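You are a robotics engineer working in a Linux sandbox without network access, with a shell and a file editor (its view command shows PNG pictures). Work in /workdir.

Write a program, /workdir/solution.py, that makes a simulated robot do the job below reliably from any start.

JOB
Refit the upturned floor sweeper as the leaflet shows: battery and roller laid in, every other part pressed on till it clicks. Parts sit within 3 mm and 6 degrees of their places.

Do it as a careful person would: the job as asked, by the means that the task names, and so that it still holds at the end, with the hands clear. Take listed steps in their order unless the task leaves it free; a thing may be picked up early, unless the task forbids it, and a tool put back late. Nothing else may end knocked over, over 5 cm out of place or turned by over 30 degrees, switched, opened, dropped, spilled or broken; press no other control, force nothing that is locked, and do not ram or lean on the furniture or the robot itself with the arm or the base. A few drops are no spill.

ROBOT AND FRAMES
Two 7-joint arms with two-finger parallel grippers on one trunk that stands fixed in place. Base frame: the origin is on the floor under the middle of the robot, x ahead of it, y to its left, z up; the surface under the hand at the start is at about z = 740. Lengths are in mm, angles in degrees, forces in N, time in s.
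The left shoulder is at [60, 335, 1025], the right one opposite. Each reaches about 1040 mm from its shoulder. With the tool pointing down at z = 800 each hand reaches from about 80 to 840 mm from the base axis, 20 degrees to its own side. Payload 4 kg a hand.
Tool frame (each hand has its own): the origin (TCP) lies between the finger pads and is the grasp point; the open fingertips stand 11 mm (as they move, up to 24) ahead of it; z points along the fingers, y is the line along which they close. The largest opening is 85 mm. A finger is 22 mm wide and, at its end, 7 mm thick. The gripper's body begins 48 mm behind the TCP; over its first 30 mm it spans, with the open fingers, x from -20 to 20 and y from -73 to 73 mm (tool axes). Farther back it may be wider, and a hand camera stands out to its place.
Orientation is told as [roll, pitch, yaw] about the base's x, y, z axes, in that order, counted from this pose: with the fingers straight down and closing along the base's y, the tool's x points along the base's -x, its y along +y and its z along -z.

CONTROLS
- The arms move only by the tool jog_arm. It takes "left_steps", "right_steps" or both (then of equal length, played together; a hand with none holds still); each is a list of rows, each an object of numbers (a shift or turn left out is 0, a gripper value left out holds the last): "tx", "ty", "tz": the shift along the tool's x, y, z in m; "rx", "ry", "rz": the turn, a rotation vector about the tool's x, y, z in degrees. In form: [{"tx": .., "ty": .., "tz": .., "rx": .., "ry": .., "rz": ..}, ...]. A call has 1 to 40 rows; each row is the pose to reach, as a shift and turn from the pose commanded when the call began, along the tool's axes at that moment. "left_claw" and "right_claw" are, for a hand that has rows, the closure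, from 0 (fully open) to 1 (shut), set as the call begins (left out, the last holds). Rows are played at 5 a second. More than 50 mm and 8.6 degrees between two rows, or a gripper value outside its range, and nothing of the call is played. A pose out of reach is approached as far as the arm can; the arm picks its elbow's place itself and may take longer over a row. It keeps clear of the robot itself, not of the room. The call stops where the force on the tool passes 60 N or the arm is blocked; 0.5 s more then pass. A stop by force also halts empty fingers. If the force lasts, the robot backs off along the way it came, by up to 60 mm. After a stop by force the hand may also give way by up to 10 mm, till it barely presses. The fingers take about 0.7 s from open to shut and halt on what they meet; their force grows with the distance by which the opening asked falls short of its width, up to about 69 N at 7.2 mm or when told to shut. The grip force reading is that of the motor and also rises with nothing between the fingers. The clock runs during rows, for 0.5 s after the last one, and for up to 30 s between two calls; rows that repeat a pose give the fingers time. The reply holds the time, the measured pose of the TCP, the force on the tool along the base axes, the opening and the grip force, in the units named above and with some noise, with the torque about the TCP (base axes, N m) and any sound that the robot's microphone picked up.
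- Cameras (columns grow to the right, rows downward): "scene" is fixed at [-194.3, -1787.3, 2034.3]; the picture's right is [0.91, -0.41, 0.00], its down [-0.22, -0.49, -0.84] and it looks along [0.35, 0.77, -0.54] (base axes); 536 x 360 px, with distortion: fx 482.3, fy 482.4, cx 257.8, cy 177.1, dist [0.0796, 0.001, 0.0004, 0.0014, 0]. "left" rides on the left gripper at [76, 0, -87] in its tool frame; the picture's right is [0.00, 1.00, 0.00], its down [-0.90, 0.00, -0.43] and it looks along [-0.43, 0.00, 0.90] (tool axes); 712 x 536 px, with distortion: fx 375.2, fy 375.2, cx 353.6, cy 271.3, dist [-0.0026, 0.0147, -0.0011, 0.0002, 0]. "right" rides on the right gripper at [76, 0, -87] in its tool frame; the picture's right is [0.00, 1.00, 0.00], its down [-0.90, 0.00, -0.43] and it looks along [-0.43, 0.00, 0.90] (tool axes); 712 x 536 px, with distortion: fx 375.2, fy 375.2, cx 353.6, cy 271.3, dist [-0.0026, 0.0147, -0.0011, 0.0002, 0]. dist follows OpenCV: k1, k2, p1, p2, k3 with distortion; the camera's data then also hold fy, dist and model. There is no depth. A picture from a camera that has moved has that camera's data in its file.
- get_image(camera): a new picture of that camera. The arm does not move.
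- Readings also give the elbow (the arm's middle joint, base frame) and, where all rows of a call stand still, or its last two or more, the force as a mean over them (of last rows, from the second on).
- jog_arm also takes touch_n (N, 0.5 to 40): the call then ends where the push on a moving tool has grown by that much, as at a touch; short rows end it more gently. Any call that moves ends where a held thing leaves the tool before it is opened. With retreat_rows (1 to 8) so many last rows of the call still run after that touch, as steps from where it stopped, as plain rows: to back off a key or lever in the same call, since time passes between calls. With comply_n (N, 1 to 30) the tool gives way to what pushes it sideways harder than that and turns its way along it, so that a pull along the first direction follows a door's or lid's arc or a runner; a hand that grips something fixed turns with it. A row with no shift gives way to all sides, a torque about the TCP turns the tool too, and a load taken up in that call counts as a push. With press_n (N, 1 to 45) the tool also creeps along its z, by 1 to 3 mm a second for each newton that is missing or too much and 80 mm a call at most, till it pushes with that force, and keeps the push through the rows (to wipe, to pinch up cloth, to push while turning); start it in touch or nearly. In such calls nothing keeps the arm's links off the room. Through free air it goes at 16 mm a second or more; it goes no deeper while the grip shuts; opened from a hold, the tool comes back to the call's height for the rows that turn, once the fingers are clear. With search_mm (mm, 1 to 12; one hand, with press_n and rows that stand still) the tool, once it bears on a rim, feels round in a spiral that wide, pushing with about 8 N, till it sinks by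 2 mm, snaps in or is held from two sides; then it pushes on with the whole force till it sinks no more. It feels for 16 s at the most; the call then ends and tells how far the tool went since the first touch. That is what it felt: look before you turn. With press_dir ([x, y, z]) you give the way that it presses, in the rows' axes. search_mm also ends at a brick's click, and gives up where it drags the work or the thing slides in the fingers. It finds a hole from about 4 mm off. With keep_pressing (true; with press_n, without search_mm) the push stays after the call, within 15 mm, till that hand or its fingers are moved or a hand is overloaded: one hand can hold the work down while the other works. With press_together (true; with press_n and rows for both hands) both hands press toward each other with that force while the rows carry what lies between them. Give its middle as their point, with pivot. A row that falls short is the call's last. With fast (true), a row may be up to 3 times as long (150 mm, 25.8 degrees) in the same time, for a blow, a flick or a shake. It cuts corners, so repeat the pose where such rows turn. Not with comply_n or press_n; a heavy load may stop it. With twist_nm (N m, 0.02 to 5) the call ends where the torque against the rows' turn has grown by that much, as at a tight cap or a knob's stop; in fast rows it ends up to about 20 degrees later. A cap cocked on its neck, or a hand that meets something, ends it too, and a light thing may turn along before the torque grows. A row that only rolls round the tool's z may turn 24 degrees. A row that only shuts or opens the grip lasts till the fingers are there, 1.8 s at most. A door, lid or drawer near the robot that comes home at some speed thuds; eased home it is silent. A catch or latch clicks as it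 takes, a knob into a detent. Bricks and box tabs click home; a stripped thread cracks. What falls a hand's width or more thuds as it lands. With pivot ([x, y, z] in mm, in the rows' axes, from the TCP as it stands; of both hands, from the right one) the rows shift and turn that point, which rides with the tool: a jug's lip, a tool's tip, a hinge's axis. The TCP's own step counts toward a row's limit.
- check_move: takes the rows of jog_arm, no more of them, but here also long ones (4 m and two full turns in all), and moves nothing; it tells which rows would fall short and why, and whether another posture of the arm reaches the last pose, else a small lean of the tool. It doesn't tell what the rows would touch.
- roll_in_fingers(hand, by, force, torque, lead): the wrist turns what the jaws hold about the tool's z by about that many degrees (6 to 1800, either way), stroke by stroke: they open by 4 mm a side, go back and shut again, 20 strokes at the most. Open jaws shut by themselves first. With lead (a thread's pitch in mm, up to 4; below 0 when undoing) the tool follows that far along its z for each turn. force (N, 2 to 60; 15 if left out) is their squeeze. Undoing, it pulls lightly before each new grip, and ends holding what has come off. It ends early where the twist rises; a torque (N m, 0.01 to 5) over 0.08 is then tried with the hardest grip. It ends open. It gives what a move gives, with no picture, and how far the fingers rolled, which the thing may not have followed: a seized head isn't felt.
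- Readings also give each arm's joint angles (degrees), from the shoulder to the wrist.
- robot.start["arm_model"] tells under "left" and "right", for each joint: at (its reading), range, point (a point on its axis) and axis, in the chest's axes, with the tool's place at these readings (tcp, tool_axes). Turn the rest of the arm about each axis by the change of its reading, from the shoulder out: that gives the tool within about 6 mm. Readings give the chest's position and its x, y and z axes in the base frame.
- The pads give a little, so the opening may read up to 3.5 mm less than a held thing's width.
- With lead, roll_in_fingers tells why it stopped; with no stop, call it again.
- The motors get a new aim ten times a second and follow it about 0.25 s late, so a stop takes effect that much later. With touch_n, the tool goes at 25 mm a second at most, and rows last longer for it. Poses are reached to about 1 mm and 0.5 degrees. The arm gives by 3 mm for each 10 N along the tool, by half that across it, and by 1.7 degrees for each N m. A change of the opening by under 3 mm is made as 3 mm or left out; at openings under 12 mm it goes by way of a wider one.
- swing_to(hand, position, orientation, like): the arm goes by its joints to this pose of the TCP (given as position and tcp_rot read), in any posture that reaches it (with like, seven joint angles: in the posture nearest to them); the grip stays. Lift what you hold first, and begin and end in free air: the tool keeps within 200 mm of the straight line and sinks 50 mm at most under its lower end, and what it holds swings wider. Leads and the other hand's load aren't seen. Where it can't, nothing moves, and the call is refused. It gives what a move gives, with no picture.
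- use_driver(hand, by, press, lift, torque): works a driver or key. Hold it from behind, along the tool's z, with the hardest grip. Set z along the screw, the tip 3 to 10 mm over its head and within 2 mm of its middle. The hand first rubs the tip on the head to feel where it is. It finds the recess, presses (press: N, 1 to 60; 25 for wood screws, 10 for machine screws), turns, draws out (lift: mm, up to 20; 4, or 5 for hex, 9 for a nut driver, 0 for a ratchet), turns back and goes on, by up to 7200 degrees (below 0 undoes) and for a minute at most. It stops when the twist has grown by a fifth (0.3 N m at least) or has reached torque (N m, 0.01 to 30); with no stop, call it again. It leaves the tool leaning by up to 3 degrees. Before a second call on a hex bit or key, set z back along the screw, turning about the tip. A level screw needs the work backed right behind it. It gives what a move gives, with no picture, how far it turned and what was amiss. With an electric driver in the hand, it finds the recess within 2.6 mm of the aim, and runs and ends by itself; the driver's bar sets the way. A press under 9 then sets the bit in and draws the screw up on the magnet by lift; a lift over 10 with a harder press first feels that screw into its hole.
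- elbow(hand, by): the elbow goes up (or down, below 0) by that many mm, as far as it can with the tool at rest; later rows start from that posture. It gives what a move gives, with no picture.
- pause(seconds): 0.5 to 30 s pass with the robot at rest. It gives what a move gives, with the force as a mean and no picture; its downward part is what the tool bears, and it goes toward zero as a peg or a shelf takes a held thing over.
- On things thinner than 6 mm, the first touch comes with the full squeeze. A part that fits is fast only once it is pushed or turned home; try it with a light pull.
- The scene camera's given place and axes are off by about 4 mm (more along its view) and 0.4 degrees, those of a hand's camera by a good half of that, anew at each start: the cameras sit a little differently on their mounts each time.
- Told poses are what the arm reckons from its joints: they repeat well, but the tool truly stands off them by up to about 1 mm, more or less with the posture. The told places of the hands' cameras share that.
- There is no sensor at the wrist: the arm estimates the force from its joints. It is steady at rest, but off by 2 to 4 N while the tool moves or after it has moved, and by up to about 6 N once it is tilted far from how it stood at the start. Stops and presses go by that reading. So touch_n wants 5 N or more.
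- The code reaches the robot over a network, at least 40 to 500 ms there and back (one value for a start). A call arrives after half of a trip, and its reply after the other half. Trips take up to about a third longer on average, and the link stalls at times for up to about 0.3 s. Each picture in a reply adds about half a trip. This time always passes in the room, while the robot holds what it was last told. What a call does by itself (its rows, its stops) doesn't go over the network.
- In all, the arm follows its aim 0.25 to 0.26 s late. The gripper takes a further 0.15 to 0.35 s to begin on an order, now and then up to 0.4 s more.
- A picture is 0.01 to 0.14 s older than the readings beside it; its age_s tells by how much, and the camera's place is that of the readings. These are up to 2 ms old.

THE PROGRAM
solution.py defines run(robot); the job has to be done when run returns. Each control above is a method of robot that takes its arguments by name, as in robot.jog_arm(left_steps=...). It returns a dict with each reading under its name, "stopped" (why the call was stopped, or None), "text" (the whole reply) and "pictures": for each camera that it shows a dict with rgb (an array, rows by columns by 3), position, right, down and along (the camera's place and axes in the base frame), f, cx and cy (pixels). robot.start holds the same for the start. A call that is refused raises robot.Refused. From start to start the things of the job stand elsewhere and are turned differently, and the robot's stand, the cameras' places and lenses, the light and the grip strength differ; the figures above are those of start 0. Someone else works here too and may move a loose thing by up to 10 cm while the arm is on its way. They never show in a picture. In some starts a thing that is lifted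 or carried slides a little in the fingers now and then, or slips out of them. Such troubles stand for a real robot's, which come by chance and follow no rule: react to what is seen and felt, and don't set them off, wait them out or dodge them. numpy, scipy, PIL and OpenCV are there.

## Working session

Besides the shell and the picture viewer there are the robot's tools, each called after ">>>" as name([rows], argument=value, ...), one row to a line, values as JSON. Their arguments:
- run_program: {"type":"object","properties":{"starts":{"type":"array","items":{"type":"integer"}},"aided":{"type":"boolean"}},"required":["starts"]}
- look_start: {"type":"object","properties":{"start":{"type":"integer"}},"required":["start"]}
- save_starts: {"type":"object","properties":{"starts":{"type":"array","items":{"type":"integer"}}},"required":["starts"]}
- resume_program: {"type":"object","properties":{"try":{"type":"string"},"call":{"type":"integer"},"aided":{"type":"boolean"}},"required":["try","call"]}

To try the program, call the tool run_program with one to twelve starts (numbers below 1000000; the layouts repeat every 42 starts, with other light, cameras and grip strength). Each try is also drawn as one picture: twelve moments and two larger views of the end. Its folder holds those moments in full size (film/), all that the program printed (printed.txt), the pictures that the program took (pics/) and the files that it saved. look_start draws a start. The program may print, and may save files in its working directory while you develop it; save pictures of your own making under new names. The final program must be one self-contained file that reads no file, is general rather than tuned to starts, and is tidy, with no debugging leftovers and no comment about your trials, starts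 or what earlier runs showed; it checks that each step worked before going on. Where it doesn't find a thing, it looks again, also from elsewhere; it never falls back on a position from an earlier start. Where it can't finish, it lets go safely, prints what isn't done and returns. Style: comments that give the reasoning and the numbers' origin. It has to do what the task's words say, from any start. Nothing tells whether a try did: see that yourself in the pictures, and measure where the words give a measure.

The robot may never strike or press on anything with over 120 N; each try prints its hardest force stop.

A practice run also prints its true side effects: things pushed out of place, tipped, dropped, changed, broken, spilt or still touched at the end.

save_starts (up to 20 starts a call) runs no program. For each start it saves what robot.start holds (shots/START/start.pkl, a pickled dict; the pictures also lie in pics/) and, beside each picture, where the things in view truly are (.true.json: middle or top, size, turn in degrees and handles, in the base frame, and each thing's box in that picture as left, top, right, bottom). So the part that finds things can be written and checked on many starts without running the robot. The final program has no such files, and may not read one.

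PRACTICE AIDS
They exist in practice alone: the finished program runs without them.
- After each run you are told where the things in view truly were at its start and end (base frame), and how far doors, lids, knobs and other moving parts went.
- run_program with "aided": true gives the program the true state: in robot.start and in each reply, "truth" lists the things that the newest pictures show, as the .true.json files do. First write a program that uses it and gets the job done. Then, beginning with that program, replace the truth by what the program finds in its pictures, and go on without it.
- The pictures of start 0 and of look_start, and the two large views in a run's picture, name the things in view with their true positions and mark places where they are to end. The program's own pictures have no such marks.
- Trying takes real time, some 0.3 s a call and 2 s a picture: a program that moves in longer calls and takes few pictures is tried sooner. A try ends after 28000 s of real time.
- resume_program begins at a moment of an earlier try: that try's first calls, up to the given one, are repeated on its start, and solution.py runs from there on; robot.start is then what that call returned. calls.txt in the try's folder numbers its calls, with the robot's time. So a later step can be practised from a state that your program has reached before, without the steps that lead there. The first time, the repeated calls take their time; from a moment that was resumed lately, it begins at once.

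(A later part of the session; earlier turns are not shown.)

```bash
cd /workdir; cat src/p7*.py src/p8*.py
```

```text
# ----------------------------------------------------------------------------
# What is known of the things on the table.
# ----------------------------------------------------------------------------
class Lost(Trouble):
    """A part is not where it was thought to be."""


@dataclass(eq=False)
class Thing:
    model: Model
    part: Part = None                           # for the things that are to be fitted
    pose: np.ndarray = None                     # where it was last known to be
    views: list = field(default_factory=list)   # pictures that show it there
    seat: np.ndarray = None                     # its place in the sweeper's frame, once it is fitted
    failed: list = field(default_factory=list)  # grips that did not work on it


WHOLE_TABLE = (260, -750, TABLE - 6), (1100, 750, TABLE + 90)
SURE = 0.5  # true poses rate 0.55 to 0.9, wrong ones mostly under 0.45
WIDE = (14, 11) + ROUGH  # search reaches for close pictures, where a millimetre is about 3 px


def chevron(T, views):
    """Which way the V of the roller's blades points: above 0 if, on top, it is toward the roller's +y."""
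    total = 0.0
    for view in views:
        points = ROLLER.patches[abs(ROLLER.patches[:, 0]) < 62]
        facing = (unit(points * (0, 1, 1)) * unit(apply(inv(T), view.frame[:3, 3]) - points)).sum(1) > 0.55
        points = points[facing & view.sees(apply(T, points))]
        if len(points):
            along, around = (sum(k * sample(view.rgb, view.pixels(apply(T, points + k * step))).sum(1) for k in (1, -1))
                             for step in (X, unit(np.cross(points, X))))
            total += np.sign(points[:, 0]) @ (along * around)
    return total


class Scene:
    def __init__(self):
        self.sweeper = Thing(SWEEPER)
        self.parts = [Thing(part.model, part) for part in PARTS for _ in part.seats]
        self.things = [self.sweeper, Thing(BOARD), Thing(BOARD), Thing(LEAFLET)] + self.parts
        self.mat = None

    def solids(self, *without):
        """Everything whose place is known, as (model, pose) pairs."""
        return [(thing.model, thing.pose if thing.seat is None else self.sweeper.pose @ thing.seat)
                for thing in self.things if thing not in without and thing.pose is not None]

    def calibrate(self, views):
        """Find the sweeper, and take each camera's errors and colour cast from it. True if that worked."""
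        cameras = {view.camera for view in views}
        for camera in cameras:
            camera.balance(views)
        for _ in range(2):  # calibrated cameras tell its front from its back more surely
            found = search(SWEEPER, Evidence(views, *WHOLE_TABLE), [], 0)
            if not found:
                return False
            T = levelled(SWEEPER, calibrate(SWEEPER, found[0][1], views, stiffness(30, 30, 0.5, 0.2, 0.2, 10)))
            for camera in cameras:
                camera.balance(views, apply(T, SWEEPER.patches[SWEEPER.patch_normals[:, 2] > 0.9]))
        self.sweeper.pose, self.mat = T, Evidence(views, *WHOLE_TABLE, [(SWEEPER, T)]).mat()
        return edge_support(SWEEPER, T, closest_views(views, T[:3, 3], []))[0] > 0.6

    def confirmed(self, thing, views):
        """Whether a thing is still in its place, as far as the pictures show that place."""
        model, known = thing.model, self.solids(thing)
        middle = apply(thing.pose, model.middle * (model is not SWEEPER)) + 5 * Z
        views = [view for view in closest_views(views, middle, known) if np.linalg.norm(view.frame[:3, 3] - middle) < 420]
        if len(views) < 2:
            return True
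        T = fit(model, thing.pose, views, stiffness(5, 5, 2, 4, 4, 5), blockers=known)
        if rating(model, T, views, known) < SURE:
            return False
        thing.pose, thing.views = T if thing.part else levelled(model, T), views
        return True

    def review(self, views, box, on_sweeper):
        """Search a box for all that is missing or has moved, on top of the sweeper too if so told.

        Grey parts come last, when the rest is known and no longer distracts.
        """
        missing = [thing for thing in self.things if thing.seat is None
                   and (thing.pose is None or not self.confirmed(thing, views))]
        for thing in missing:
            if thing.part:
                thing.pose = None
        for model in SWEEPER, BOARD, LEAFLET, GUARD, ROLLER, BRUSH, BATTERY, DRIVE, COVER, CASTOR:
            wanted = [thing for thing in missing if thing.model is model]
            if not wanted:
                continue
            loose = wanted[0].part is not None
            known = [] if model is SWEEPER else self.solids(*wanted, *self.parts * (not loose))
            masked = [solid for solid in known if solid[0] is not BOARD and not (solid[0] is SWEEPER and on_sweeper)]
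            found = search(model, Evidence(views, *box, masked), known, 0.15 * loose, len(wanted))
            note("found", len(wanted), wanted[0].part and wanted[0].part.name, *[x for pair in found[:3] for x in pair])  # DEV
            found = [T for rated, T in found if rated > SURE]
            if not loose:  # a sliver of something else can rate well, but explains little
                found.sort(key=lambda T: -merit(model, T, views, known))
            for thing, T in zip(wanted, found):
                thing.views = closest_views(views, apply(T, model.middle) + 5 * Z, known)
                thing.pose = T @ turn(Z, 180 * (model is ROLLER and chevron(T, thing.views) < 0))

    def refit(self, thing, view):
        """Measure a part in a close picture. True if it lies as expected."""
        model, known, before = thing.model, self.solids(thing), thing.pose
        fits = [fit(model, before @ move, [view], stiffness(5, 5, 2, 4, 4, 5), reaches=WIDE, blockers=known)
                for move in [np.eye(4), *thing.part.lookalikes]]
        T = max(fits, key=lambda T: merit(model, T, [view] + thing.views[:2], known))
        rated = rating(model, T, [view], known)
        note("refit", thing.part.name, rated, T, apart(before, T))  # DEV
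        if rated < SURE - 0.05:
            raise Lost(f"the {thing.part.name} is not where it was")
        thing.pose, thing.views = T, [view] + thing.views
        return np.all(np.less(apart(before, T), (12, 15)))

    def refit_sweeper(self, view):
        """The sweeper's pose as this picture has it, the arm's own small errors included; None if it has moved."""
        blockers = self.solids(self.sweeper)
        T = fit(SWEEPER, self.sweeper.pose, [view], stiffness(10, 10, 1.5, 0.5, 0.5, 5), reaches=WIDE, blockers=blockers)
        support = edge_support(SWEEPER, T, [view], blockers)[0]
        note("sweeper", support, T, apart(self.sweeper.pose, T))  # DEV
        if support < SURE:
            return None
        self.sweeper.pose = levelled(SWEEPER, T)
        return T

    def spots(self, thing):
        """Free places on the mat to set a part down: two on either side, roomy and easy to reach."""
        points, bare = self.mat
        terrain, spots = Terrain(self.solids(thing)), []
        cleared = cv2.distanceTransform(np.uint8(terrain.height == TABLE), cv2.DIST_L2, 3)
        free = np.minimum(bare, cleared[tuple((points[:, :2] - terrain.CORNER).astype(int).T)]) - thing.model.radius
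        for side in 1, 1, -1, -1:
            worth = free.clip(None, 70) - np.linalg.norm(points[:, :2] - (540, 400 * side), axis=1) / 8
            best = np.where(free > 10, worth, -np.inf).argmax()
            if free[best] > 10:
                spots.append(points[best])
                free[np.linalg.norm(points - points[best], axis=1) < 100] = 0
        return spots


# ----------------------------------------------------------------------------
# The job.
# ----------------------------------------------------------------------------
# Where the left hand takes pictures of the table, as x, y and yaw; the right hand mirrors it.
SURVEY = [(610, 300, 15), (560, 450, 90), (560, 130, 90), (520, 60, 180), (540, 150, 270), (540, 330, 180)]
SECOND_SURVEY = [(700, 330, 180), (660, 520, 140), (620, 150, 150), (420, 560, 60), (380, 250, 0), (400, 30, 20)]
SURVEY_HEIGHT = 1040  # the fingers stay above the leaflet, the tallest thing there


def grip_prior(tool, T, width, slack):
    """How firmly a held part is expected to stay as it was gripped: it slides and turns between the pads."""
    axes, pads = tool[:3, :3].T, apply(tool, (fingertip(width) - 5) * Z) - T[:3, 3]
    to_pads = np.block([[axes, axes @ np.cross(pads, np.eye(3))], [np.zeros((3, 3)), axes]])
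    return to_pads.T @ stiffness(2 * slack, 0.7, 1.5 * slack, 2, 3 * slack, 2) @ to_pads


class Job:
    def __init__(self, robot):
        self.robot, self.scene = robot, Scene()
        self.arms = [Arm(robot, side) for side in ("left", "right")]

    # Moving about ---------------------------------------------------------
    def move(self, arm, path, **options):
        """Play a path to its end; False if a touch that was asked for ended it."""
        width = arm.width
        arrived = arm.jog(path, **options)
        if arm.held:
            thing = arm.held
            thing.pose, thing.views = arm.tool @ arm.hold, []
            if arm.width < width - 3 or "left the tool" in str(arm.reply["stopped"]):
                arm.held = None
                raise Lost(f"the {thing.part.name} slipped out of the fingers")
        if not arrived and not {"touch_n", "press_n"} & set(options):
            raise Trouble(f"the {arm.side} arm did not get through: {arm.reply['stopped']}")
        return arrived

    def headroom(self, arm, tools, terrain):
        """How far the hand and what it holds could sink at each pose, keeping a safe distance for travel."""
        ends, rest = hand_cloud(round(arm.width))
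        gaps = [clearance(tools, ends, terrain, 12) - 10, clearance(tools, rest, terrain, 20) - 15]
        if arm.held:
            gaps.append(clearance(tools, np.float32(apply(arm.hold, arm.held.model.points)), terrain, 12) - 10)
        return np.min(gaps, 0)

    def raised(self, arm, tool):
        """The pose, lifted as far as travel needs."""
        return shift(z=-min(0, self.headroom(arm, tool[None], Terrain(self.scene.solids(arm.held)))[0])) @ tool

    def travel(self, arm, goal):
        """Go to the goal over whatever lies between. A held part is carried low, so that a slip does no harm."""
        tools = np.array([arm.tool] + between(arm.tool, goal, arm.spin_to(goal), 30))
        floor = tools[:, 2, 3] - self.headroom(arm, tools, Terrain(self.scene.solids(arm.held)))
        if not arm.held:  # the empty hand passes over any part, even one that has been moved
            lowest = (tools[:, 2, :3] @ np.vstack(hand_cloud(round(arm.width))).T).min(1)
            floor = np.maximum(floor, TABLE + 100 - lowest)
        floor = np.minimum(np.maximum.accumulate(floor), np.maximum.accumulate(floor[::-1])[::-1])
        steps_off = abs(np.arange(len(tools)) - np.arange(len(tools))[:, None])
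        tools[:, 2, 3] = np.maximum(tools[:, 2, 3], (floor - 25 * (steps_off - 1).clip(0)).max(1))
        self.move(arm, straight(arm.tool, tools[0], 25) + list(tools[1:]) + straight(tools[-1], goal, 25) + [goal])

    def park(self, arm):
        goal = shift(380, 480 * arm.sign, 1080) @ turn(Z, 90 * arm.sign) @ DOWN
        if apart(arm.tool, goal)[0] > 30:
            self.travel(arm, goal)

    def use(self, arm):
        self.park(self.arms[arm is self.arms[0]])

    # Looking --------------------------------------------------------------
    def tour(self, stations):
        """Pictures of the whole table, by one hand after the other."""
        views = []
        for arm in self.arms:
            self.use(arm)
            for x, y, yaw in stations:
                self.travel(arm, shift(x, arm.sign * y, SURVEY_HEIGHT) @ turn(Z, arm.sign * yaw) @ DOWN)
                views.append(arm.look())
        return views

    def survey(self):
        views = [View(self.robot.start["pictures"][arm.side], arm.camera, arm.width) for arm in self.arms]
        for stations in SURVEY, SECOND_SURVEY:
            views += self.tour(stations)
            if self.scene.calibrate(views):
                self.scene.review(views, WHOLE_TABLE, on_sweeper=False)
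                if all(thing.pose is not None for thing in self.scene.things):
                    break
        if self.scene.mat is None:
            raise Trouble("the sweeper was not found")

    def look_around(self, point, start_yaw):
        """Review the table around a point, from three sides."""
        point, views = np.r_[point[:2], TABLE + 40], []
        arm = self.arms[int(point[1] < 0)]
        self.use(arm)
        outward = unit((point - arm.shoulder) * (1, 1, 0))
        for yaw in start_yaw + np.array([0, 120, 240]):
            # 40 mm aside and 190 mm back puts the point in the middle of the picture. Far off, the tool has to lean.
            tools = np.array([self.raised(arm, shift(*point) @ lean(slope * outward - Z) @ turn(-Z, arm.sign * yaw) @ shift(40, 0, -190))
                              for slope in (0, 0.2, -0.2, 0.4, 0.7, 1.1)])
            for tool in tools[arm.posture(tools)[0] > 5][:1]:
                self.travel(arm, tool)
                views.append(arm.look())
        self.scene.review(views, (point - (240, 240, 46), point + (240, 240, 98)), on_sweeper=True)

    def look_for(self, thing):
        """Find a part again: around its last place, all over the table, and on the sweeper."""
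        last, thing.pose = thing.pose, None
        if last is not None:
            self.look_around(last[:3, 3], 40)
        for stations in SURVEY, SECOND_SURVEY:
            if thing.pose is None:
                self.scene.review(self.tour(stations), WHOLE_TABLE, on_sweeper=False)
            if thing.pose is None:
                self.look_around(self.scene.sweeper.pose[:3, 3], 40 + 60 * (stations is SURVEY))
        return thing.pose is not None

    def find_sweeper(self, arm, view):
        """The sweeper has been moved: find it in this picture, and in one from higher up if need be."""
        scene, views = self.scene, [view]
        for rise in 60, 0:
            held = [(arm.held.model, view.tool @ arm.hold) for view in views if arm.held]
            middle = scene.sweeper.pose[:3, 3]
            for rated, T in search(SWEEPER, Evidence(views, middle - (280, 280, 76), middle + (280, 280, 20), held), held, 0)[:1]:
                note("found sweeper", rated, T)  # DEV
                if rated > SURE + 0.1:
                    scene.sweeper.pose = T
                    return
            if rise:
                self.move(arm, straight(arm.tool, shift(z=rise) @ arm.tool, 20))
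                views.append(arm.look())
        raise Trouble("the sweeper is not where it was")

    # Handling a part ------------------------------------------------------
    def pick(self, thing, seat):
        """Take the part on the first leg of its way to the seat. Returns the arm and that leg's goal."""
        scene, part = self.scene, thing.part
        terrain = Terrain(scene.solids(thing))
        arm, grip, width, goal = route(part, thing.pose, scene.sweeper.pose @ seat, scene.spots(thing), self.arms, terrain, thing.failed)
        note("route", part.name, arm.side, width, thing.pose @ grip @ DOWN, goal)  # DEV
        self.use(arm)
        self.travel(arm, self.raised(arm, shift(z=15) @ thing.pose @ grip @ shift(z=-35)))
        if not scene.refit(thing, arm.look()):
            raise Trouble(f"the {part.name} lies otherwise than planned")
        tool = thing.pose @ grip
        opening = max(min(OPENING, width + 2 * gap) for gap in (GAP, 7, 10)
                      if gap == GAP or room(tool[None], width + 2 * gap, terrain)[0] >= 0)
        before = tool @ shift(z=-30)
        self.move(arm, straight(arm.tool, before, 15) + [before] * 3, width=opening)
        self.move(arm, straight(arm.tool, tool, 5) + [tool], touch_n=10)
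        thing.failed.append((grip, width))
        if apart(arm.tool, tool)[0] > 3:
            raise Lost(f"the fingers met something on their way to the {part.name}")
        self.move(arm, [arm.tool], width=0)
        if not -4.5 < arm.width - width < 2.5:  # the pads give by up to 3.5 mm
            self.move(arm, [arm.tool], width=opening)
            raise Lost(f"the fingers did not close on the {part.name} as planned")
        thing.failed.pop()
        arm.held, arm.hold = thing, inv(grip)
        return arm, goal

    def let_go(self, arm):
        """Open the fingers a little and draw them back."""
        arm.held = None
        self.move(arm, [arm.tool], width=min(OPENING, arm.width + 2 * GAP + 1))
        self.withdraw(arm)

    def withdraw(self, arm):
        """Draw the empty fingers back, and open them fully."""
        self.move(arm, straight(arm.tool, arm.tool @ shift(z=-35), 12))
        self.move(arm, straight(arm.tool, shift(z=20) @ arm.tool, 12), width=OPENING)

    def refit_held(self, arm, view):
        """Measure how the part sits in the fingers."""
        model, expected = arm.held.model, view.tool @ arm.hold
        T = fit(model, expected, [view], grip_prior(view.tool, expected, arm.width, 1), reaches=WIDE)
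        support = edge_support(model, T, [view])[0]
        note("held", support, offset(arm.hold, inv(view.tool) @ T) * (1, 1, 1, 57.3, 57.3, 57.3))  # DEV
        arm.hold, arm.held.pose = inv(view.tool) @ T, T

    def line_up(self, arm, goal, on_sweeper):
        """Bring the held part just over its goal. Returns the tool's pose for the goal."""
        scene, thing = self.scene, arm.held
        tools = goal @ thing.part.twins @ inv(arm.hold)
        spins = np.array([abs(arm.spin_to(tool)) for tool in tools])
        costs = strain(tools, arm.width, [arm], Terrain(scene.solids(thing)))[0].clip(0, 100) + spins / 200
        goal = goal @ thing.part.twins[costs.argmin()]
        relative = inv(scene.sweeper.pose) @ goal
        clear = TABLE + SWEEPER_HEIGHT * on_sweeper - apply(goal, thing.model.corners)[:, 2].min()
        self.travel(arm, self.raised(arm, shift(z=clear + 10) @ goal @ inv(arm.hold)))
        for _ in range(4):
            view = arm.look()
            self.refit_held(arm, view)
            if on_sweeper:
                sweeper = scene.refit_sweeper(view)
                if sweeper is None:
                    self.find_sweeper(arm, view)
                    self.travel(arm, self.raised(arm, shift(z=clear + 10) @ scene.sweeper.pose @ relative @ inv(arm.hold)))
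                    continue
                goal = sweeper @ relative
            above = shift(z=clear + 5) @ goal @ inv(arm.hold)
            error = offset(thing.pose, goal)
            note("error", error * (1, 1, 1, 57.3, 57.3, 57.3))  # DEV
            self.move(arm, straight(arm.tool, above, 5) + [above] * 2)
            if not on_sweeper or (np.linalg.norm(error[:2]) < 1.5 and np.linalg.norm(error[3:]) < 0.03):
                break
        return goal @ inv(arm.hold)

    def advance(self, thing, seat):
        """One leg of a part's way: pick it up, then set it down turned or put it into its seat."""
        scene = self.scene
        arm, goal = self.pick(thing, seat)
        last = apart(goal, scene.sweeper.pose @ seat)[0] < 20
        tool = self.line_up(arm, goal, last)
        self.move(arm, straight(arm.tool, tool, 3) + [tool], touch_n=8)
        note("down", offset(arm.tool, tool))  # DEV
        if last and thing.part.clicks:
            self.move(arm, [arm.tool] * 8, press_n=30, press_dir=-Z)
            note("pressed", offset(arm.tool, tool))  # DEV
        self.let_go(arm)
        if last:
            view = arm.look()
            S = scene.refit_sweeper(view)
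            thing.pose = nearest_twin(thing.model, S @ seat, thing.pose)
            scene.refit(thing, view)
            note("result", offset(np.eye(4), nearest_twin(thing.model, inv(S @ seat) @ thing.pose, np.eye(4))) * (1, 1, 1, 57.3, 57.3, 57.3))  # DEV
            thing.seat = seat

    def fit_in(self, thing):
        """Bring one part into its seat, starting over whenever something goes wrong."""
        taken = [other.seat for other in self.scene.parts]
        seats = [seat for seat in thing.part.seats if not any(seat is other for other in taken)]
        lost = thing.pose is None
        for _ in range(6):
            if lost and not self.look_for(thing):
                raise Trouble(f"the {thing.part.name} was not found")
            lost = False
            try:
                self.advance(thing, min(seats, key=lambda seat: apart(self.scene.sweeper.pose @ seat, thing.pose)[0]))
            except Trouble as trouble:
                note("TROUBLE", trouble)  # DEV
                lost = isinstance(trouble, Lost)
                for arm in self.arms:
                    if arm.held:
                        raise
                    if arm.width < OPENING - 2:
                        self.withdraw(arm)
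            if thing.seat is not None:
                return
        raise Trouble(f"the {thing.part.name} would not go into its place")

    def run(self):
        self.survey()
        for thing in self.scene.parts:
            self.fit_in(thing)
        for arm in self.arms:
            self.park(arm)


def run(robot):
    robot = Logged(robot)  # DEV
    try:
        Job(robot).run()
    except Trouble as trouble:
        print("Not done:", trouble)
```

```bash
cd /workdir; cat src/p3*.py src/p4*.py
```

```text
# ----------------------------------------------------------------------------
# Pictures, and fitting a model's edges to them.
# ----------------------------------------------------------------------------
# Shades of each colour, measured on the things under varied light and glare: the means, then
# the spreads, of log(red / green), log(blue / green) and log(brightness / white).
SHADES = {
    "blue": [(-0.14, 0.17, -0.22, 0.08, 0.06, 0.20), (-0.46, 0.34, -0.50, 0.10, 0.05, 0.25)],
    "teal": [(-0.46, -0.01, -0.30, 0.15, 0.03, 0.20), (-0.42, -0.07, -0.65, 0.15, 0.06, 0.30)],
    "orange": [(0.40, -0.67, -0.40, 0.05, 0.11, 0.14), (0.51, -0.87, -0.70, 0.06, 0.10, 0.25)],
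    "grey": [(0.00, 0.00, -0.70, 0.025, 0.025, 0.32), (0.07, -0.09, -1.30, 0.06, 0.07, 0.40)],
    "white": [(0.00, 0.00, 0.00, 0.025, 0.025, 0.10), (0.01, -0.01, -0.15, 0.03, 0.03, 0.14)],
    "wood": [(0.11, -0.19, -0.11, 0.025, 0.04, 0.12), (0.16, -0.30, -0.45, 0.035, 0.06, 0.30)],
    "mat": [(-0.08, -0.10, -0.52, 0.025, 0.028, 0.16), (-0.08, -0.14, -1.00, 0.05, 0.05, 0.45)],
}
COLOURS = list(SHADES)


def colour_chances(rgb, white):
    """For each pixel, the chance of each of COLOURS."""
    rgb = rgb / white + 0.02
    features = np.log([rgb[..., 0] / rgb[..., 1], rgb[..., 2] / rgb[..., 1], rgb.mean(-1)])
    likely = [sum((1 + sum(((f - m) / s) ** 2 for f, m, s in zip(features, shade[:3], shade[3:])) / 6) ** -4.5
                  / float(np.prod(shade[3:])) for shade in shades) for shades in SHADES.values()]  # Student's t
    return np.stack(likely, -1) / (sum(likely) + 0.1)[..., None]


def slopes_of(rgb):
    """Slopes of brightness and two colour differences, and the brightness to judge them by."""
    mix = np.float32([[0.33, 0.34, 0.33], [1.1, -1.1, 0], [0.45, 0.45, -0.9]])
    image = cv2.transform(cv2.GaussianBlur(rgb, (0, 0), 0.8), mix)
    return (np.dstack([cv2.Sobel(image, cv2.CV_32F, *d, scale=0.125) for d in ((1, 0), (0, 1))]),
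            cv2.GaussianBlur(image[..., 0], (0, 0), 2.0) + 0.1)


def told_pose(picture):
    axes = np.array([picture["right"], picture["down"], picture["along"]]).T
    return pose(picture["position"], Rotation.from_matrix(axes).as_matrix())


class Camera:
    """What is learnt about one hand camera: its place on the hand and its colour cast."""

    def __init__(self, picture, tool):
        # Its told place and the tool's reading differ steadily by about 1 mm. The hand is
        # steered by the reading, so pictures are placed by it too, through the stated mount.
        self.bias = shift(*apply(tool, np.array([75.8, 0, -87])) - picture["position"])
        self.mount = inv(tool) @ self.bias @ told_pose(picture)
        self.error = np.eye(4)
        self.white = np.ones(3, np.float32)

    def balance(self, views, floor=None):
        """Take the sweeper's floor for white: at the given points, or else the brightest broad area."""
        views = [view for view in views if view.camera is self]
        if floor is None:
            pixels, band = np.vstack([view.rgb[::6, ::6].reshape(-1, 3) for view in views]), [93, 98]
        else:
            pixels, band = np.vstack([sample(view.rgb, view.pixels(floor))[view.sees(floor)] for view in views]), [50, 85]
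        if len(pixels):
            low, high = np.percentile(pixels.min(1), band)
            self.white = np.median(pixels[(pixels.min(1) >= low) & (pixels.min(1) <= high)], axis=0)


class View:
    """One picture, with the pose of the hand that took it and what blocks its sight."""

    def __init__(self, picture, camera, width):
        self.camera, self.told = camera, camera.bias @ told_pose(picture)
        self.tool = self.told @ inv(camera.mount)
        self.focal = np.array([picture["f"], picture.get("fy", picture["f"])])
        self.centre = np.array([picture["cx"], picture["cy"]])
        self.lens = np.array(picture.get("dist", np.zeros(5)), float)
        self.fingers = Solid(finger_pieces(width) + HAND_PIECES[:1])
        self.rgb = picture["rgb"].astype(np.float32) / 255
        self.size = np.array(self.rgb.shape[1::-1])
        self.slopes, self.brightness = slopes_of(self.rgb)
        # Most of a picture is plain, so the median slope measures the grain.
        self.grain = float(np.median(np.linalg.norm(self.slopes[::3, ::3, :3], axis=2)))

    @property
    def frame(self):
        return self.told @ self.camera.error

    def project(self, points):
        """Pixels of points given in the camera's frame."""
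        x, y = (points[:, :2] / np.maximum(points[:, 2:], 1.0)).clip(-1.5, 1.5).T
        k1, k2, p1, p2, k3 = self.lens
        r = x * x + y * y
        bulge = 1 + r * (k1 + r * (k2 + r * k3))
        return np.c_[x * bulge + 2 * p1 * x * y + p2 * (r + 2 * x * x),
                     y * bulge + 2 * p2 * x * y + p1 * (r + 2 * y * y)] * self.focal + self.centre

    def pixels(self, points):
        return self.project(apply(inv(self.frame), points))

    def sees(self, points, blockers=()):
        """Which points lie in the picture with no finger or other thing before them."""
        pixels, eye = self.pixels(points), self.frame[:3, 3]
        seen = ((pixels > 4) & (pixels < self.size - 5)).all(1) & ((points - eye) @ self.frame[:3, 2] > 20)
        for solid, T, grow in [(self.fingers, self.tool, 1.5)] + [(*b, 0.5) for b in blockers]:
            back = inv(T)
            seen[seen] = ~solid.hides(apply(back, points[seen]), apply(back, eye), grow)
        return seen


def sample(image, pixels):
    grid = pixels.reshape(len(pixels), -1, 2).astype(np.float32)
    values = cv2.remap(image, grid, None, cv2.INTER_LINEAR, borderMode=cv2.BORDER_REPLICATE)
    return values.reshape(pixels.shape[:-1] + image.shape[2:])


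class Outline:
    """The edge samples of a model that one view shows, and where the picture has them."""

    def __init__(self, model, T, view, blockers):
        index = model.seen_edges(apply(inv(T), view.frame[:3, 3]))
        index = index[view.sees(apply(T, model.points[index]), blockers)]
        self.view, self.index = view, index
        self.points, self.steps = model.points[index], model.steps[index]

    def match(self, T, reach):
        """Look across each sample, up to `reach` pixels, for an edge that runs its way."""
        view = self.view
        local = inv(view.frame) @ T
        middle = view.project(apply(local, self.points))
        along = view.project(apply(local, self.points + self.steps)) - middle
        self.length = np.minimum(np.linalg.norm(along, axis=1), 8.0)
        along = unit(along)
        self.across = along[:, ::-1] * (1, -1)
        stride = 0.5 if reach < 4 else 1.0
        offsets = np.arange(-np.ceil(reach) - stride, np.ceil(reach) + 1.5 * stride, stride)
        line = middle[:, None] + offsets[:, None] * self.across[:, None]
        slopes = sum(sample(view.slopes, line + k * 0.3 * (self.length[:, None] * along)[:, None])
                     for k in (-1, 0, 1)) / 3
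        over, lengthwise = (np.linalg.norm(slopes[..., :3] * d[:, None, :1] + slopes[..., 3:] * d[:, None, 1:], axis=2)
                            for d in (self.across, along))
        contrast = (over - lengthwise - 1.2 * view.grain).clip(0)[:, 1:-1] / sample(view.brightness, line)[:, 1:-1]
        peak = (over[:, 1:-1] > over[:, :-2]) & (over[:, 1:-1] >= over[:, 2:])
        strength = peak * contrast / (contrast + 0.012)
        best = (strength * np.exp(-(offsets[1:-1] / reach) ** 2)).argmax(1)
        rows = np.arange(len(best))
        before, at, after = (over[rows, best + k] for k in range(3))
        self.gap = offsets[best + 1] + stride * (0.5 * (before - after) / (before - 2 * at + after - 1e-9)).clip(-1, 1)
        self.strength = strength[rows, best]
        self.found = middle + self.gap[:, None] * self.across

    def equations(self, T, scale):
        """Residuals, their weights, and their slopes by the model's and the camera's pose."""
        frame = self.view.frame
        world = apply(T, self.points)
        local = apply(inv(frame), world)
        residual = np.einsum("ij,ij->i", self.found - self.view.project(local), self.across)
        slope = np.c_[self.across, -np.einsum("ij,ij->i", self.across, local[:, :2] / local[:, 2:])]
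        slope *= self.view.focal[0] / local[:, 2:]
        in_world = slope @ frame[:3, :3].T
        # Neighbouring samples err alike: 25 px of edge count as one measurement good to 0.4 px.
        weight = self.strength ** 2 * self.length / 25 / 0.4 ** 2 / (1 + (residual / scale) ** 2) ** 2
        return (residual, weight, np.c_[in_world, np.cross(world - T[:3, 3], in_world)],
                -np.c_[slope, np.cross(local, slope)])


def outlines(model, T, views, blockers):
    return [o for o in (Outline(model, T, view, blockers) for view in views) if len(o.index) > 3]


def stiffness(*sigmas):
    """A prior's weights from its spreads in x, y, z (mm) and about them (degrees)."""
    return np.diag(1 / (np.array(sigmas, float) * np.r_[1, 1, 1, np.radians([1, 1, 1])]) ** 2)


FREE = stiffness(30, 30, 30, 30, 30, 30)
ROUGH, FINE = (9, 7, 5, 4, 3, 2.5, 2), (3, 2.5, 2, 2)  # search reaches in px, round by round


def fit(model, T, views, prior=FREE, anchor=None, reaches=ROUGH, blockers=()):
    """Move the model from T onto the views' edges; the prior holds it to the anchor pose."""
    anchor = T if anchor is None else anchor
    for count, reach in enumerate(reaches):
        if count % 2 == 0:
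            seen = outlines(model, T, views, blockers)
        for outline in seen:
            outline.match(T, reach)
        for _ in range(2):
            H, g = prior.copy(), prior @ offset(T, anchor)
            for outline in seen:
                residual, weight, J, _ = outline.equations(T, 0.6 * reach)
                H += J.T @ (J * weight[:, None])
                g += J.T @ (residual * weight)
            T = nudged(T, np.linalg.solve(H, g))
    return T


def edge_support(model, T, views, blockers=()):
    """The share of the visible edge length that the pictures confirm, and that length in px."""
    confirmed = total = 0.0
    for outline in outlines(model, T, views, blockers):
        outline.match(T, 2.5)
        confirmed += outline.length @ (outline.strength * np.exp(-0.5 * (outline.gap / 1.1) ** 2))
        total += outline.length.sum()
    return confirmed / (total + 20), total


def colour_support(model, T, views, blockers=()):
    """How well the model's visible surface has its own colours in the pictures, from 0 to 1."""
    chances = [0.0]
    for view in views:
        index = model.seen_patches(apply(inv(T), view.frame[:3, 3]))[::3]
        index = index[view.sees(apply(T, model.patches[index]), blockers)]
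        if len(index):
            seen = colour_chances(sample(view.rgb, view.pixels(apply(T, model.patches[index]))), view.camera.white)
            chances += [row[COLOURS.index(colour)] for row, colour in zip(seen, model.patch_colours[index])]
    return np.mean(chances)


def calibrate(model, T, views, prior, blockers=()):
    """Fit a model's pose and the cameras' errors on their mounts together."""
    cameras = list(dict.fromkeys(view.camera for view in views))
    mount = stiffness(2.5, 2.5, 2.5, 0.3, 0.3, 0.3)  # the stated size of these errors
    anchor = T
    for reach in ROUGH + FINE:
        seen = outlines(model, T, views, blockers)
        for outline in seen:
            outline.match(T, reach)
        for _ in range(2):
            H = block_diag(prior, *[mount] * len(cameras))
            g = H @ np.concatenate([offset(T, anchor)] + [offset(c.error, np.eye(4)) for c in cameras])
            for outline in seen:
                residual, weight, by_model, by_camera = outline.equations(T, 0.6 * reach)
                J = np.hstack([by_model] + [by_camera * (c is outline.view.camera) for c in cameras])
                H += J.T @ (J * weight[:, None])
                g += J.T @ (residual * weight)
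            steps = np.linalg.solve(H, g).reshape(-1, 6)
            T = nudged(T, steps[0])
            for camera, step in zip(cameras, steps[1:]):
                camera.error = camera.error @ nudged(np.eye(4), step)
    return T


# ----------------------------------------------------------------------------
# The table's relief, and the search for a thing on it in any pose.
# ----------------------------------------------------------------------------
def disk(radius):
    return cv2.getStructuringElement(cv2.MORPH_ELLIPSE, (2 * radius + 1,) * 2)


class Terrain:
    """The height of the table and of the given things on it, on a 1 mm grid."""

    CORNER, SHAPE = np.array([100, -900]), (1100, 1800)

    def __init__(self, things=()):
        self.height = np.full(self.SHAPE, TABLE, np.float32)
        self.grown = {}
        for model, T in sorted(things, key=lambda thing: thing[0] is not SWEEPER):
            for hull in model.hulls:
                self.add(ConvexHull(apply(T, hull.points[hull.vertices])))
            for outline, depth in WELLS if model is SWEEPER else ():
                corners = 16 * (apply(T, outline)[:, :2] - self.CORNER)[:, ::-1]
                cv2.fillPoly(self.height, [corners.round().astype(np.int32)], T[2, 3] - depth, shift=4)

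    def add(self, hull):
        low = (hull.min_bound[:2] - self.CORNER).astype(int).clip(0, self.SHAPE)
        high = (hull.max_bound[:2] - self.CORNER + 2).astype(int).clip(0, self.SHAPE)
        if (high <= low).any():
            return
        x, y = np.ogrid[low[0]:high[0], low[1]:high[1]]
        inside = np.zeros(high - low, np.uint8)
        outline = cv2.convexHull((16 * (hull.points[:, :2] - self.CORNER - low))[:, ::-1].round().astype(np.int32))
        cv2.fillConvexPoly(inside, outline, 1, shift=4)
        top = np.full(high - low, hull.max_bound[2])
        for a, b, c, d in np.unique(hull.equations[hull.equations[:, 2] > 0.1].round(4), axis=0):
            top = np.minimum(top, -(a * (x + self.CORNER[0]) + b * (y + self.CORNER[1]) + d) / c)
        patch = self.height[low[0]:high[0], low[1]:high[1]]
        np.maximum(patch, top, out=patch, where=inside > 0)

    def under(self, points, radius=0):
        """The greatest height within the radius of each point; the least, for a radius below 0."""
        if radius not in self.grown:
            self.grown[radius] = (cv2.dilate if radius > 0 else cv2.erode)(self.height, disk(abs(radius)))
        x, y = ((points[..., k] - (self.CORNER[k] - 0.5)).astype(int).clip(0, self.SHAPE[k] - 1) for k in (0, 1))
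        return self.grown[radius][x, y]


SPREAD, PIXELS = 1.4, 420  # a plan view reaches 54 degrees from straight down, at 2.5 mm a pixel from 380 mm


def plan_view(view, blockers):
    """A picture's features as a camera in its place would see them looking straight down.

    The channels are a weight and, times that, the edges' strength as a vector at twice
    their direction's angle, and the chances of the colours. What shows a blocker has no weight.
    """
    def resized(image, count):
        return cv2.resize(np.float32(image), (count, count),
                          interpolation=cv2.INTER_AREA if count < len(image) else cv2.INTER_LINEAR)

    slants = ((np.arange(140) + 0.5) / 70 - 1) * SPREAD
    rays = np.dstack([*np.meshgrid(slants, slants, indexing="ij"), -np.ones((140, 140))])
    points = view.frame[:3, 3] + (view.frame[2, 3] - TABLE) * rays.reshape(-1, 3)
    seen = cv2.erode(view.sees(points, blockers).reshape(140, 140).astype(np.uint8), disk(1))
    weight = resized(seen / (rays ** 2).sum(2) ** 2, PIXELS)  # slanting sights count less
    rgb = sample(view.rgb, resized(view.pixels(points).reshape(140, 140, 2), 2 * PIXELS))
    slopes, brightness = slopes_of(rgb)
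    doubled = -((slopes[..., 3:] + 1j * slopes[..., :3]) ** 2).sum(2)
    contrast = (np.sqrt(abs(doubled)) - 1.5 * view.grain).clip(0) / brightness
    edges = doubled / (abs(doubled) + 1e-12) * contrast / (contrast + 0.02)
    channels = np.dstack([np.ones_like(weight), resized(np.dstack([edges.real, edges.imag]), PIXELS),
                          colour_chances(resized(rgb, PIXELS), view.camera.white)])
    return np.float32(channels * weight[..., None])


class Evidence:
    """The mean of what several pictures show at each point of a box over the table.

    Where a surface really is, the pictures agree; above and below it they blur each other.
    """

    STEP = np.float32([3, 3, 6])

    def __init__(self, views, low, high, blockers=()):
        self.views, self.low = views, np.float32(low)
        self.shape = ((np.array(high) - low) / self.STEP).astype(int) + 1
        sums = np.zeros((self.shape[2], *self.shape[:2], 3 + len(COLOURS)), np.float32)
        for view in views:
            plan, eye = plan_view(view, blockers), view.frame[:3, 3]
            for layer, z in zip(sums, low[2] + self.STEP[2] * np.arange(self.shape[2])):
                scale = PIXELS / 2 / SPREAD / max(eye[2] - z, 20)
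                x, y = (self.low[:2] - eye[:2]) * scale + PIXELS / 2 - 0.5
                layer += cv2.warpAffine(plan, np.array([[self.STEP[1] * scale, 0, y], [0, self.STEP[0] * scale, x]]),
                                        layer.shape[1::-1], flags=cv2.INTER_LINEAR | cv2.WARP_INVERSE_MAP)
        self.means = (sums[..., 1:] / (sums[..., :1] + 0.2)).transpose(3, 1, 2, 0).copy()
        self.edges, self.colours = self.means[0] + 1j * self.means[1], self.means[2:]

    def mat(self):
        """The points where the bare mat shows, and how far it stretches around each."""
        bare = self.colours[COLOURS.index("mat"), ..., round((TABLE - self.low[2]) / self.STEP[2])] > 0.4
        bare = cv2.morphologyEx(np.uint8(bare), cv2.MORPH_CLOSE, disk(2))
        around = cv2.distanceTransform(np.pad(bare, 1), cv2.DIST_L2, 3)[1:-1, 1:-1] * self.STEP[0]
        return np.c_[np.argwhere(bare) * self.STEP[:2] + self.low[:2], np.zeros(bare.sum())], around[bare > 0]

    def cells(self, points):
        x, y, z = (((points[..., k] - self.low[k]) / self.STEP[k] + 0.5).astype(np.int32).clip(0, self.shape[k] - 1)
                   for k in range(3))
        return (x * self.shape[1] + y) * self.shape[2] + z


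class Template:
    """What a model in one attitude looks like from above: edges, colours, and a rim without them."""

    def __init__(self, model, attitude, generator, ceiling):
        self.frame = attitude @ shift(*-model.middle)
        self.foot = apply(self.frame, model.corners)[:, 2].min()
        eye = 1e5 * attitude[2, :3]
        count = int(np.clip(model.radius / 2, 35, 90))

        def some(index, points):
            index = index[apply(self.frame, points[index])[:, 2] < self.foot + ceiling]
            return generator.choice(index, count, replace=len(index) < count)

        edges = model.seen_edges(eye)
        steps = model.steps @ attitude[:3, :3].T
        edges = some(edges[abs(unit(steps[edges])[:, 2]) < 0.95], model.points)
        patches = some(model.seen_patches(eye), model.patches)
        rim = np.repeat(model.points[edges], 12, 0)
        rim += 6 * unit(generator.normal(size=rim.shape) * (1, 1, 0)) @ attitude[:3, :3]
        rim = rim[some(np.flatnonzero(~model.hides(rim - eye / 300, eye, 4.0)), rim)]
        nearest = np.linalg.norm(rim[:, None] - model.patches[patches], axis=2).argmin(1)
        self.points = np.float32(apply(self.frame, np.vstack([model.points[edges], model.patches[patches], rim])))
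        self.turns = np.exp(-2j * np.arctan2(steps[edges, 1], steps[edges, 0])).astype(np.complex64)
        colours = np.array([COLOURS.index(colour) for colour in model.patch_colours[patches]])
        self.colours, self.count = np.r_[colours, colours[nearest]], count

    def poses(self, states):
        """A state is a place, a lean (a rotation vector about x and y) and a yaw."""
        lean = Rotation.from_rotvec(states[:, 3:] * (1, 1, 0)) * Rotation.from_rotvec(states[:, 3:] * Z)
        return np.float32(lean.as_matrix()), np.float32(states[:, :3])

    def scores(self, states, evidence):
        rotations, places = self.poses(states)
        cells = evidence.cells((rotations.reshape(-1, 3) @ self.points.T).reshape(len(states), 3, -1).swapaxes(1, 2)
                               + places[:, None])
        edges = (evidence.edges.take(cells[:, :self.count]) @ self.turns * np.exp(-2j * states[:, 5])).real
        colours = evidence.colours.take(cells[:, self.count:] + self.colours * evidence.edges.size)
        return (2 * edges + colours @ np.repeat([1.0, -0.6], self.count)) / self.count


def guesses(model, attitude, evidence, terrain, generator, lean):
    """Likely poses of a model near one attitude, bred from random ones: (score, pose) pairs."""
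    template = Template(model, attitude, generator, evidence.shape[2] * evidence.STEP[2] - 10)
    count = 20000
    states = generator.normal(size=(count, 6)) * (0, 0, 3, lean, lean, 0)
    states[:, 5] = generator.uniform(-np.pi, np.pi, count)
    # Each first guess lays one of the model's patches on a spot that stands out in the model's main colour.
    chance = evidence.colours[np.bincount(template.colours).argmax()].max(2).astype(float)
    chance = (chance - cv2.blur(chance, (int(model.radius) + 10,) * 2)).clip(0.01) ** 3
    spots = np.transpose(np.unravel_index(generator.choice(chance.size, count, p=chance.ravel() / chance.sum()), chance.shape))
    spots = evidence.low[:2] + spots * evidence.STEP[:2]
    patches = template.points[template.count + generator.integers(template.count, size=count)]
    states[:, :2] = spots - np.einsum("nij,nj->ni", template.poses(states)[0], patches)[:, :2]
    ground = np.where(generator.random(count) < 0.5, terrain.under(states, 12), terrain.under(spots))
    in_hole = generator.integers(2, size=count) * (attitude[2, 2] > 0.99)
    states[:, 2] += ground - template.foot - model.peg * in_hole
    twist = min(8 / model.radius, 0.3)
    for size in (1.0, 0.8, 0.6, 0.4, 0.3, 0.2, None):
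        scores = template.scores(states, evidence)
        order = np.argsort(-scores)[:4000]
        # Only the best of each place and yaw lives on, which keeps the guesses varied.
        niches = np.round(states[order][:, [0, 1, 5]] / (30, 30, 0.5)) @ (1, 1e2, 1e4)
        order = order[np.sort(np.unique(niches, return_index=True)[1])[:120 if size else 12]]
        states = states[order]
        if size:
            children = np.repeat(states, 24, 0)
            children += size * generator.normal(size=children.shape) * (6, 6, 5, *[twist * (lean > 0)] * 2, twist)
            states = np.vstack([states, children])
    return [(score, pose(place, rotation) @ template.frame)
            for score, rotation, place in zip(scores[order], *template.poses(states))]


def attitudes(model):
    """Ways a model may lie: a cube's 26 directions up, faces first, less twins and towers."""
    ups = []
    for up in sorted(itertools.product((0, 1, -1), repeat=3), key=lambda v: np.abs(v).sum())[1:]:
        low = np.ptp(model.corners @ unit(up)) < 110
        if low and all(angle(twin[:3, :3] @ up, other) > 20 for twin in model.twins for other in ups):
            ups.append(up)
    return [swing(up, Z) for up in ups]


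def nearest_twin(model, T, goal):
    return min((T @ twin for twin in model.twins), key=lambda twin: apart(twin, goal)[1])


def closest_views(views, point, blockers, count=5):
    seeing = [view for view in views if view.sees(point[None], blockers)[0]]
    return sorted(seeing, key=lambda view: np.linalg.norm(view.frame[:3, 3] - point))[:count]


def rests(model, T, terrain, slack):
    """Whether a model touches the ground without sinking into it. Its pegs may stand in holes."""
    points = apply(T, model.patches)
    sunk = (terrain.under(points, -slack) - points[:, 2]).max() - model.peg * (T[2, 2] > 0.95)
    return sunk < slack and (points[:, 2] - terrain.under(points, slack)).min() < slack


def rating(model, T, views, blockers):
    """How well the pictures bear a pose out, from 0 to 1."""
    return 0.75 * edge_support(model, T, views, blockers)[0] + 0.25 * colour_support(model, T, views, blockers)


def merit(model, T, views, blockers):
    """Among rival poses at one place, the true one explains the most edge length."""
    share, length = edge_support(model, T, views, blockers)
    return (share - 0.5) * length


def levelled(model, T):
    """The pose set flat on the table."""
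    return shift(*T[:2, 3], TABLE - model.corners[:, 2].min()) @ turn(Z, heading(T[:3, 0]))


def search(model, evidence, known, lean, count=1):
    """Poses of a model that the pictures bear out, one for each place: (rating, pose), best first."""
    terrain, generator = Terrain(known), np.random.default_rng(1)
    ranked = sorted((guess for way in (attitudes(model) if lean else [np.eye(4)])
                     for guess in guesses(model, way, evidence, terrain, generator, lean)), key=lambda guess: -guess[0])
    places = {}
    for _, T in ranked:
        T = T if lean else levelled(model, T)
        if rests(model, T, terrain, 9):
            spot = apply(T, model.middle)
            spot = next((p for p in places if np.linalg.norm(spot - p) < max(25, 0.7 * model.radius)), tuple(spot))
            if all(apart(nearest_twin(model, T, other), other)[1] > 12 or apart(T, other)[0] > 12
                   for other in places.setdefault(spot, [])):
                places[spot].append(T)
    prior = stiffness(10, 10, 5, 8, 8, 10) if lean else stiffness(10, 10, 0.1, 0.05, 0.05, 10)
    found = []
    for spot, rivals in list(places.items())[:10]:
        views = closest_views(evidence.views, spot + 5 * Z, known) if lean else evidence.views
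        fits = [fit(model, T, views, prior, blockers=known) for T in rivals[:8]]
        fits = [T for T in fits if not lean or rests(model, T, terrain, 4)]
        if fits:
            T = max(fits, key=lambda T: merit(model, T, views, known))
            found.append((rating(model, T, views, known), T if lean else levelled(model, T)))
        if sum(rated > 0.7 for rated, _ in found) == count:
            break
    return sorted(found, key=lambda pair: -pair[0])
```

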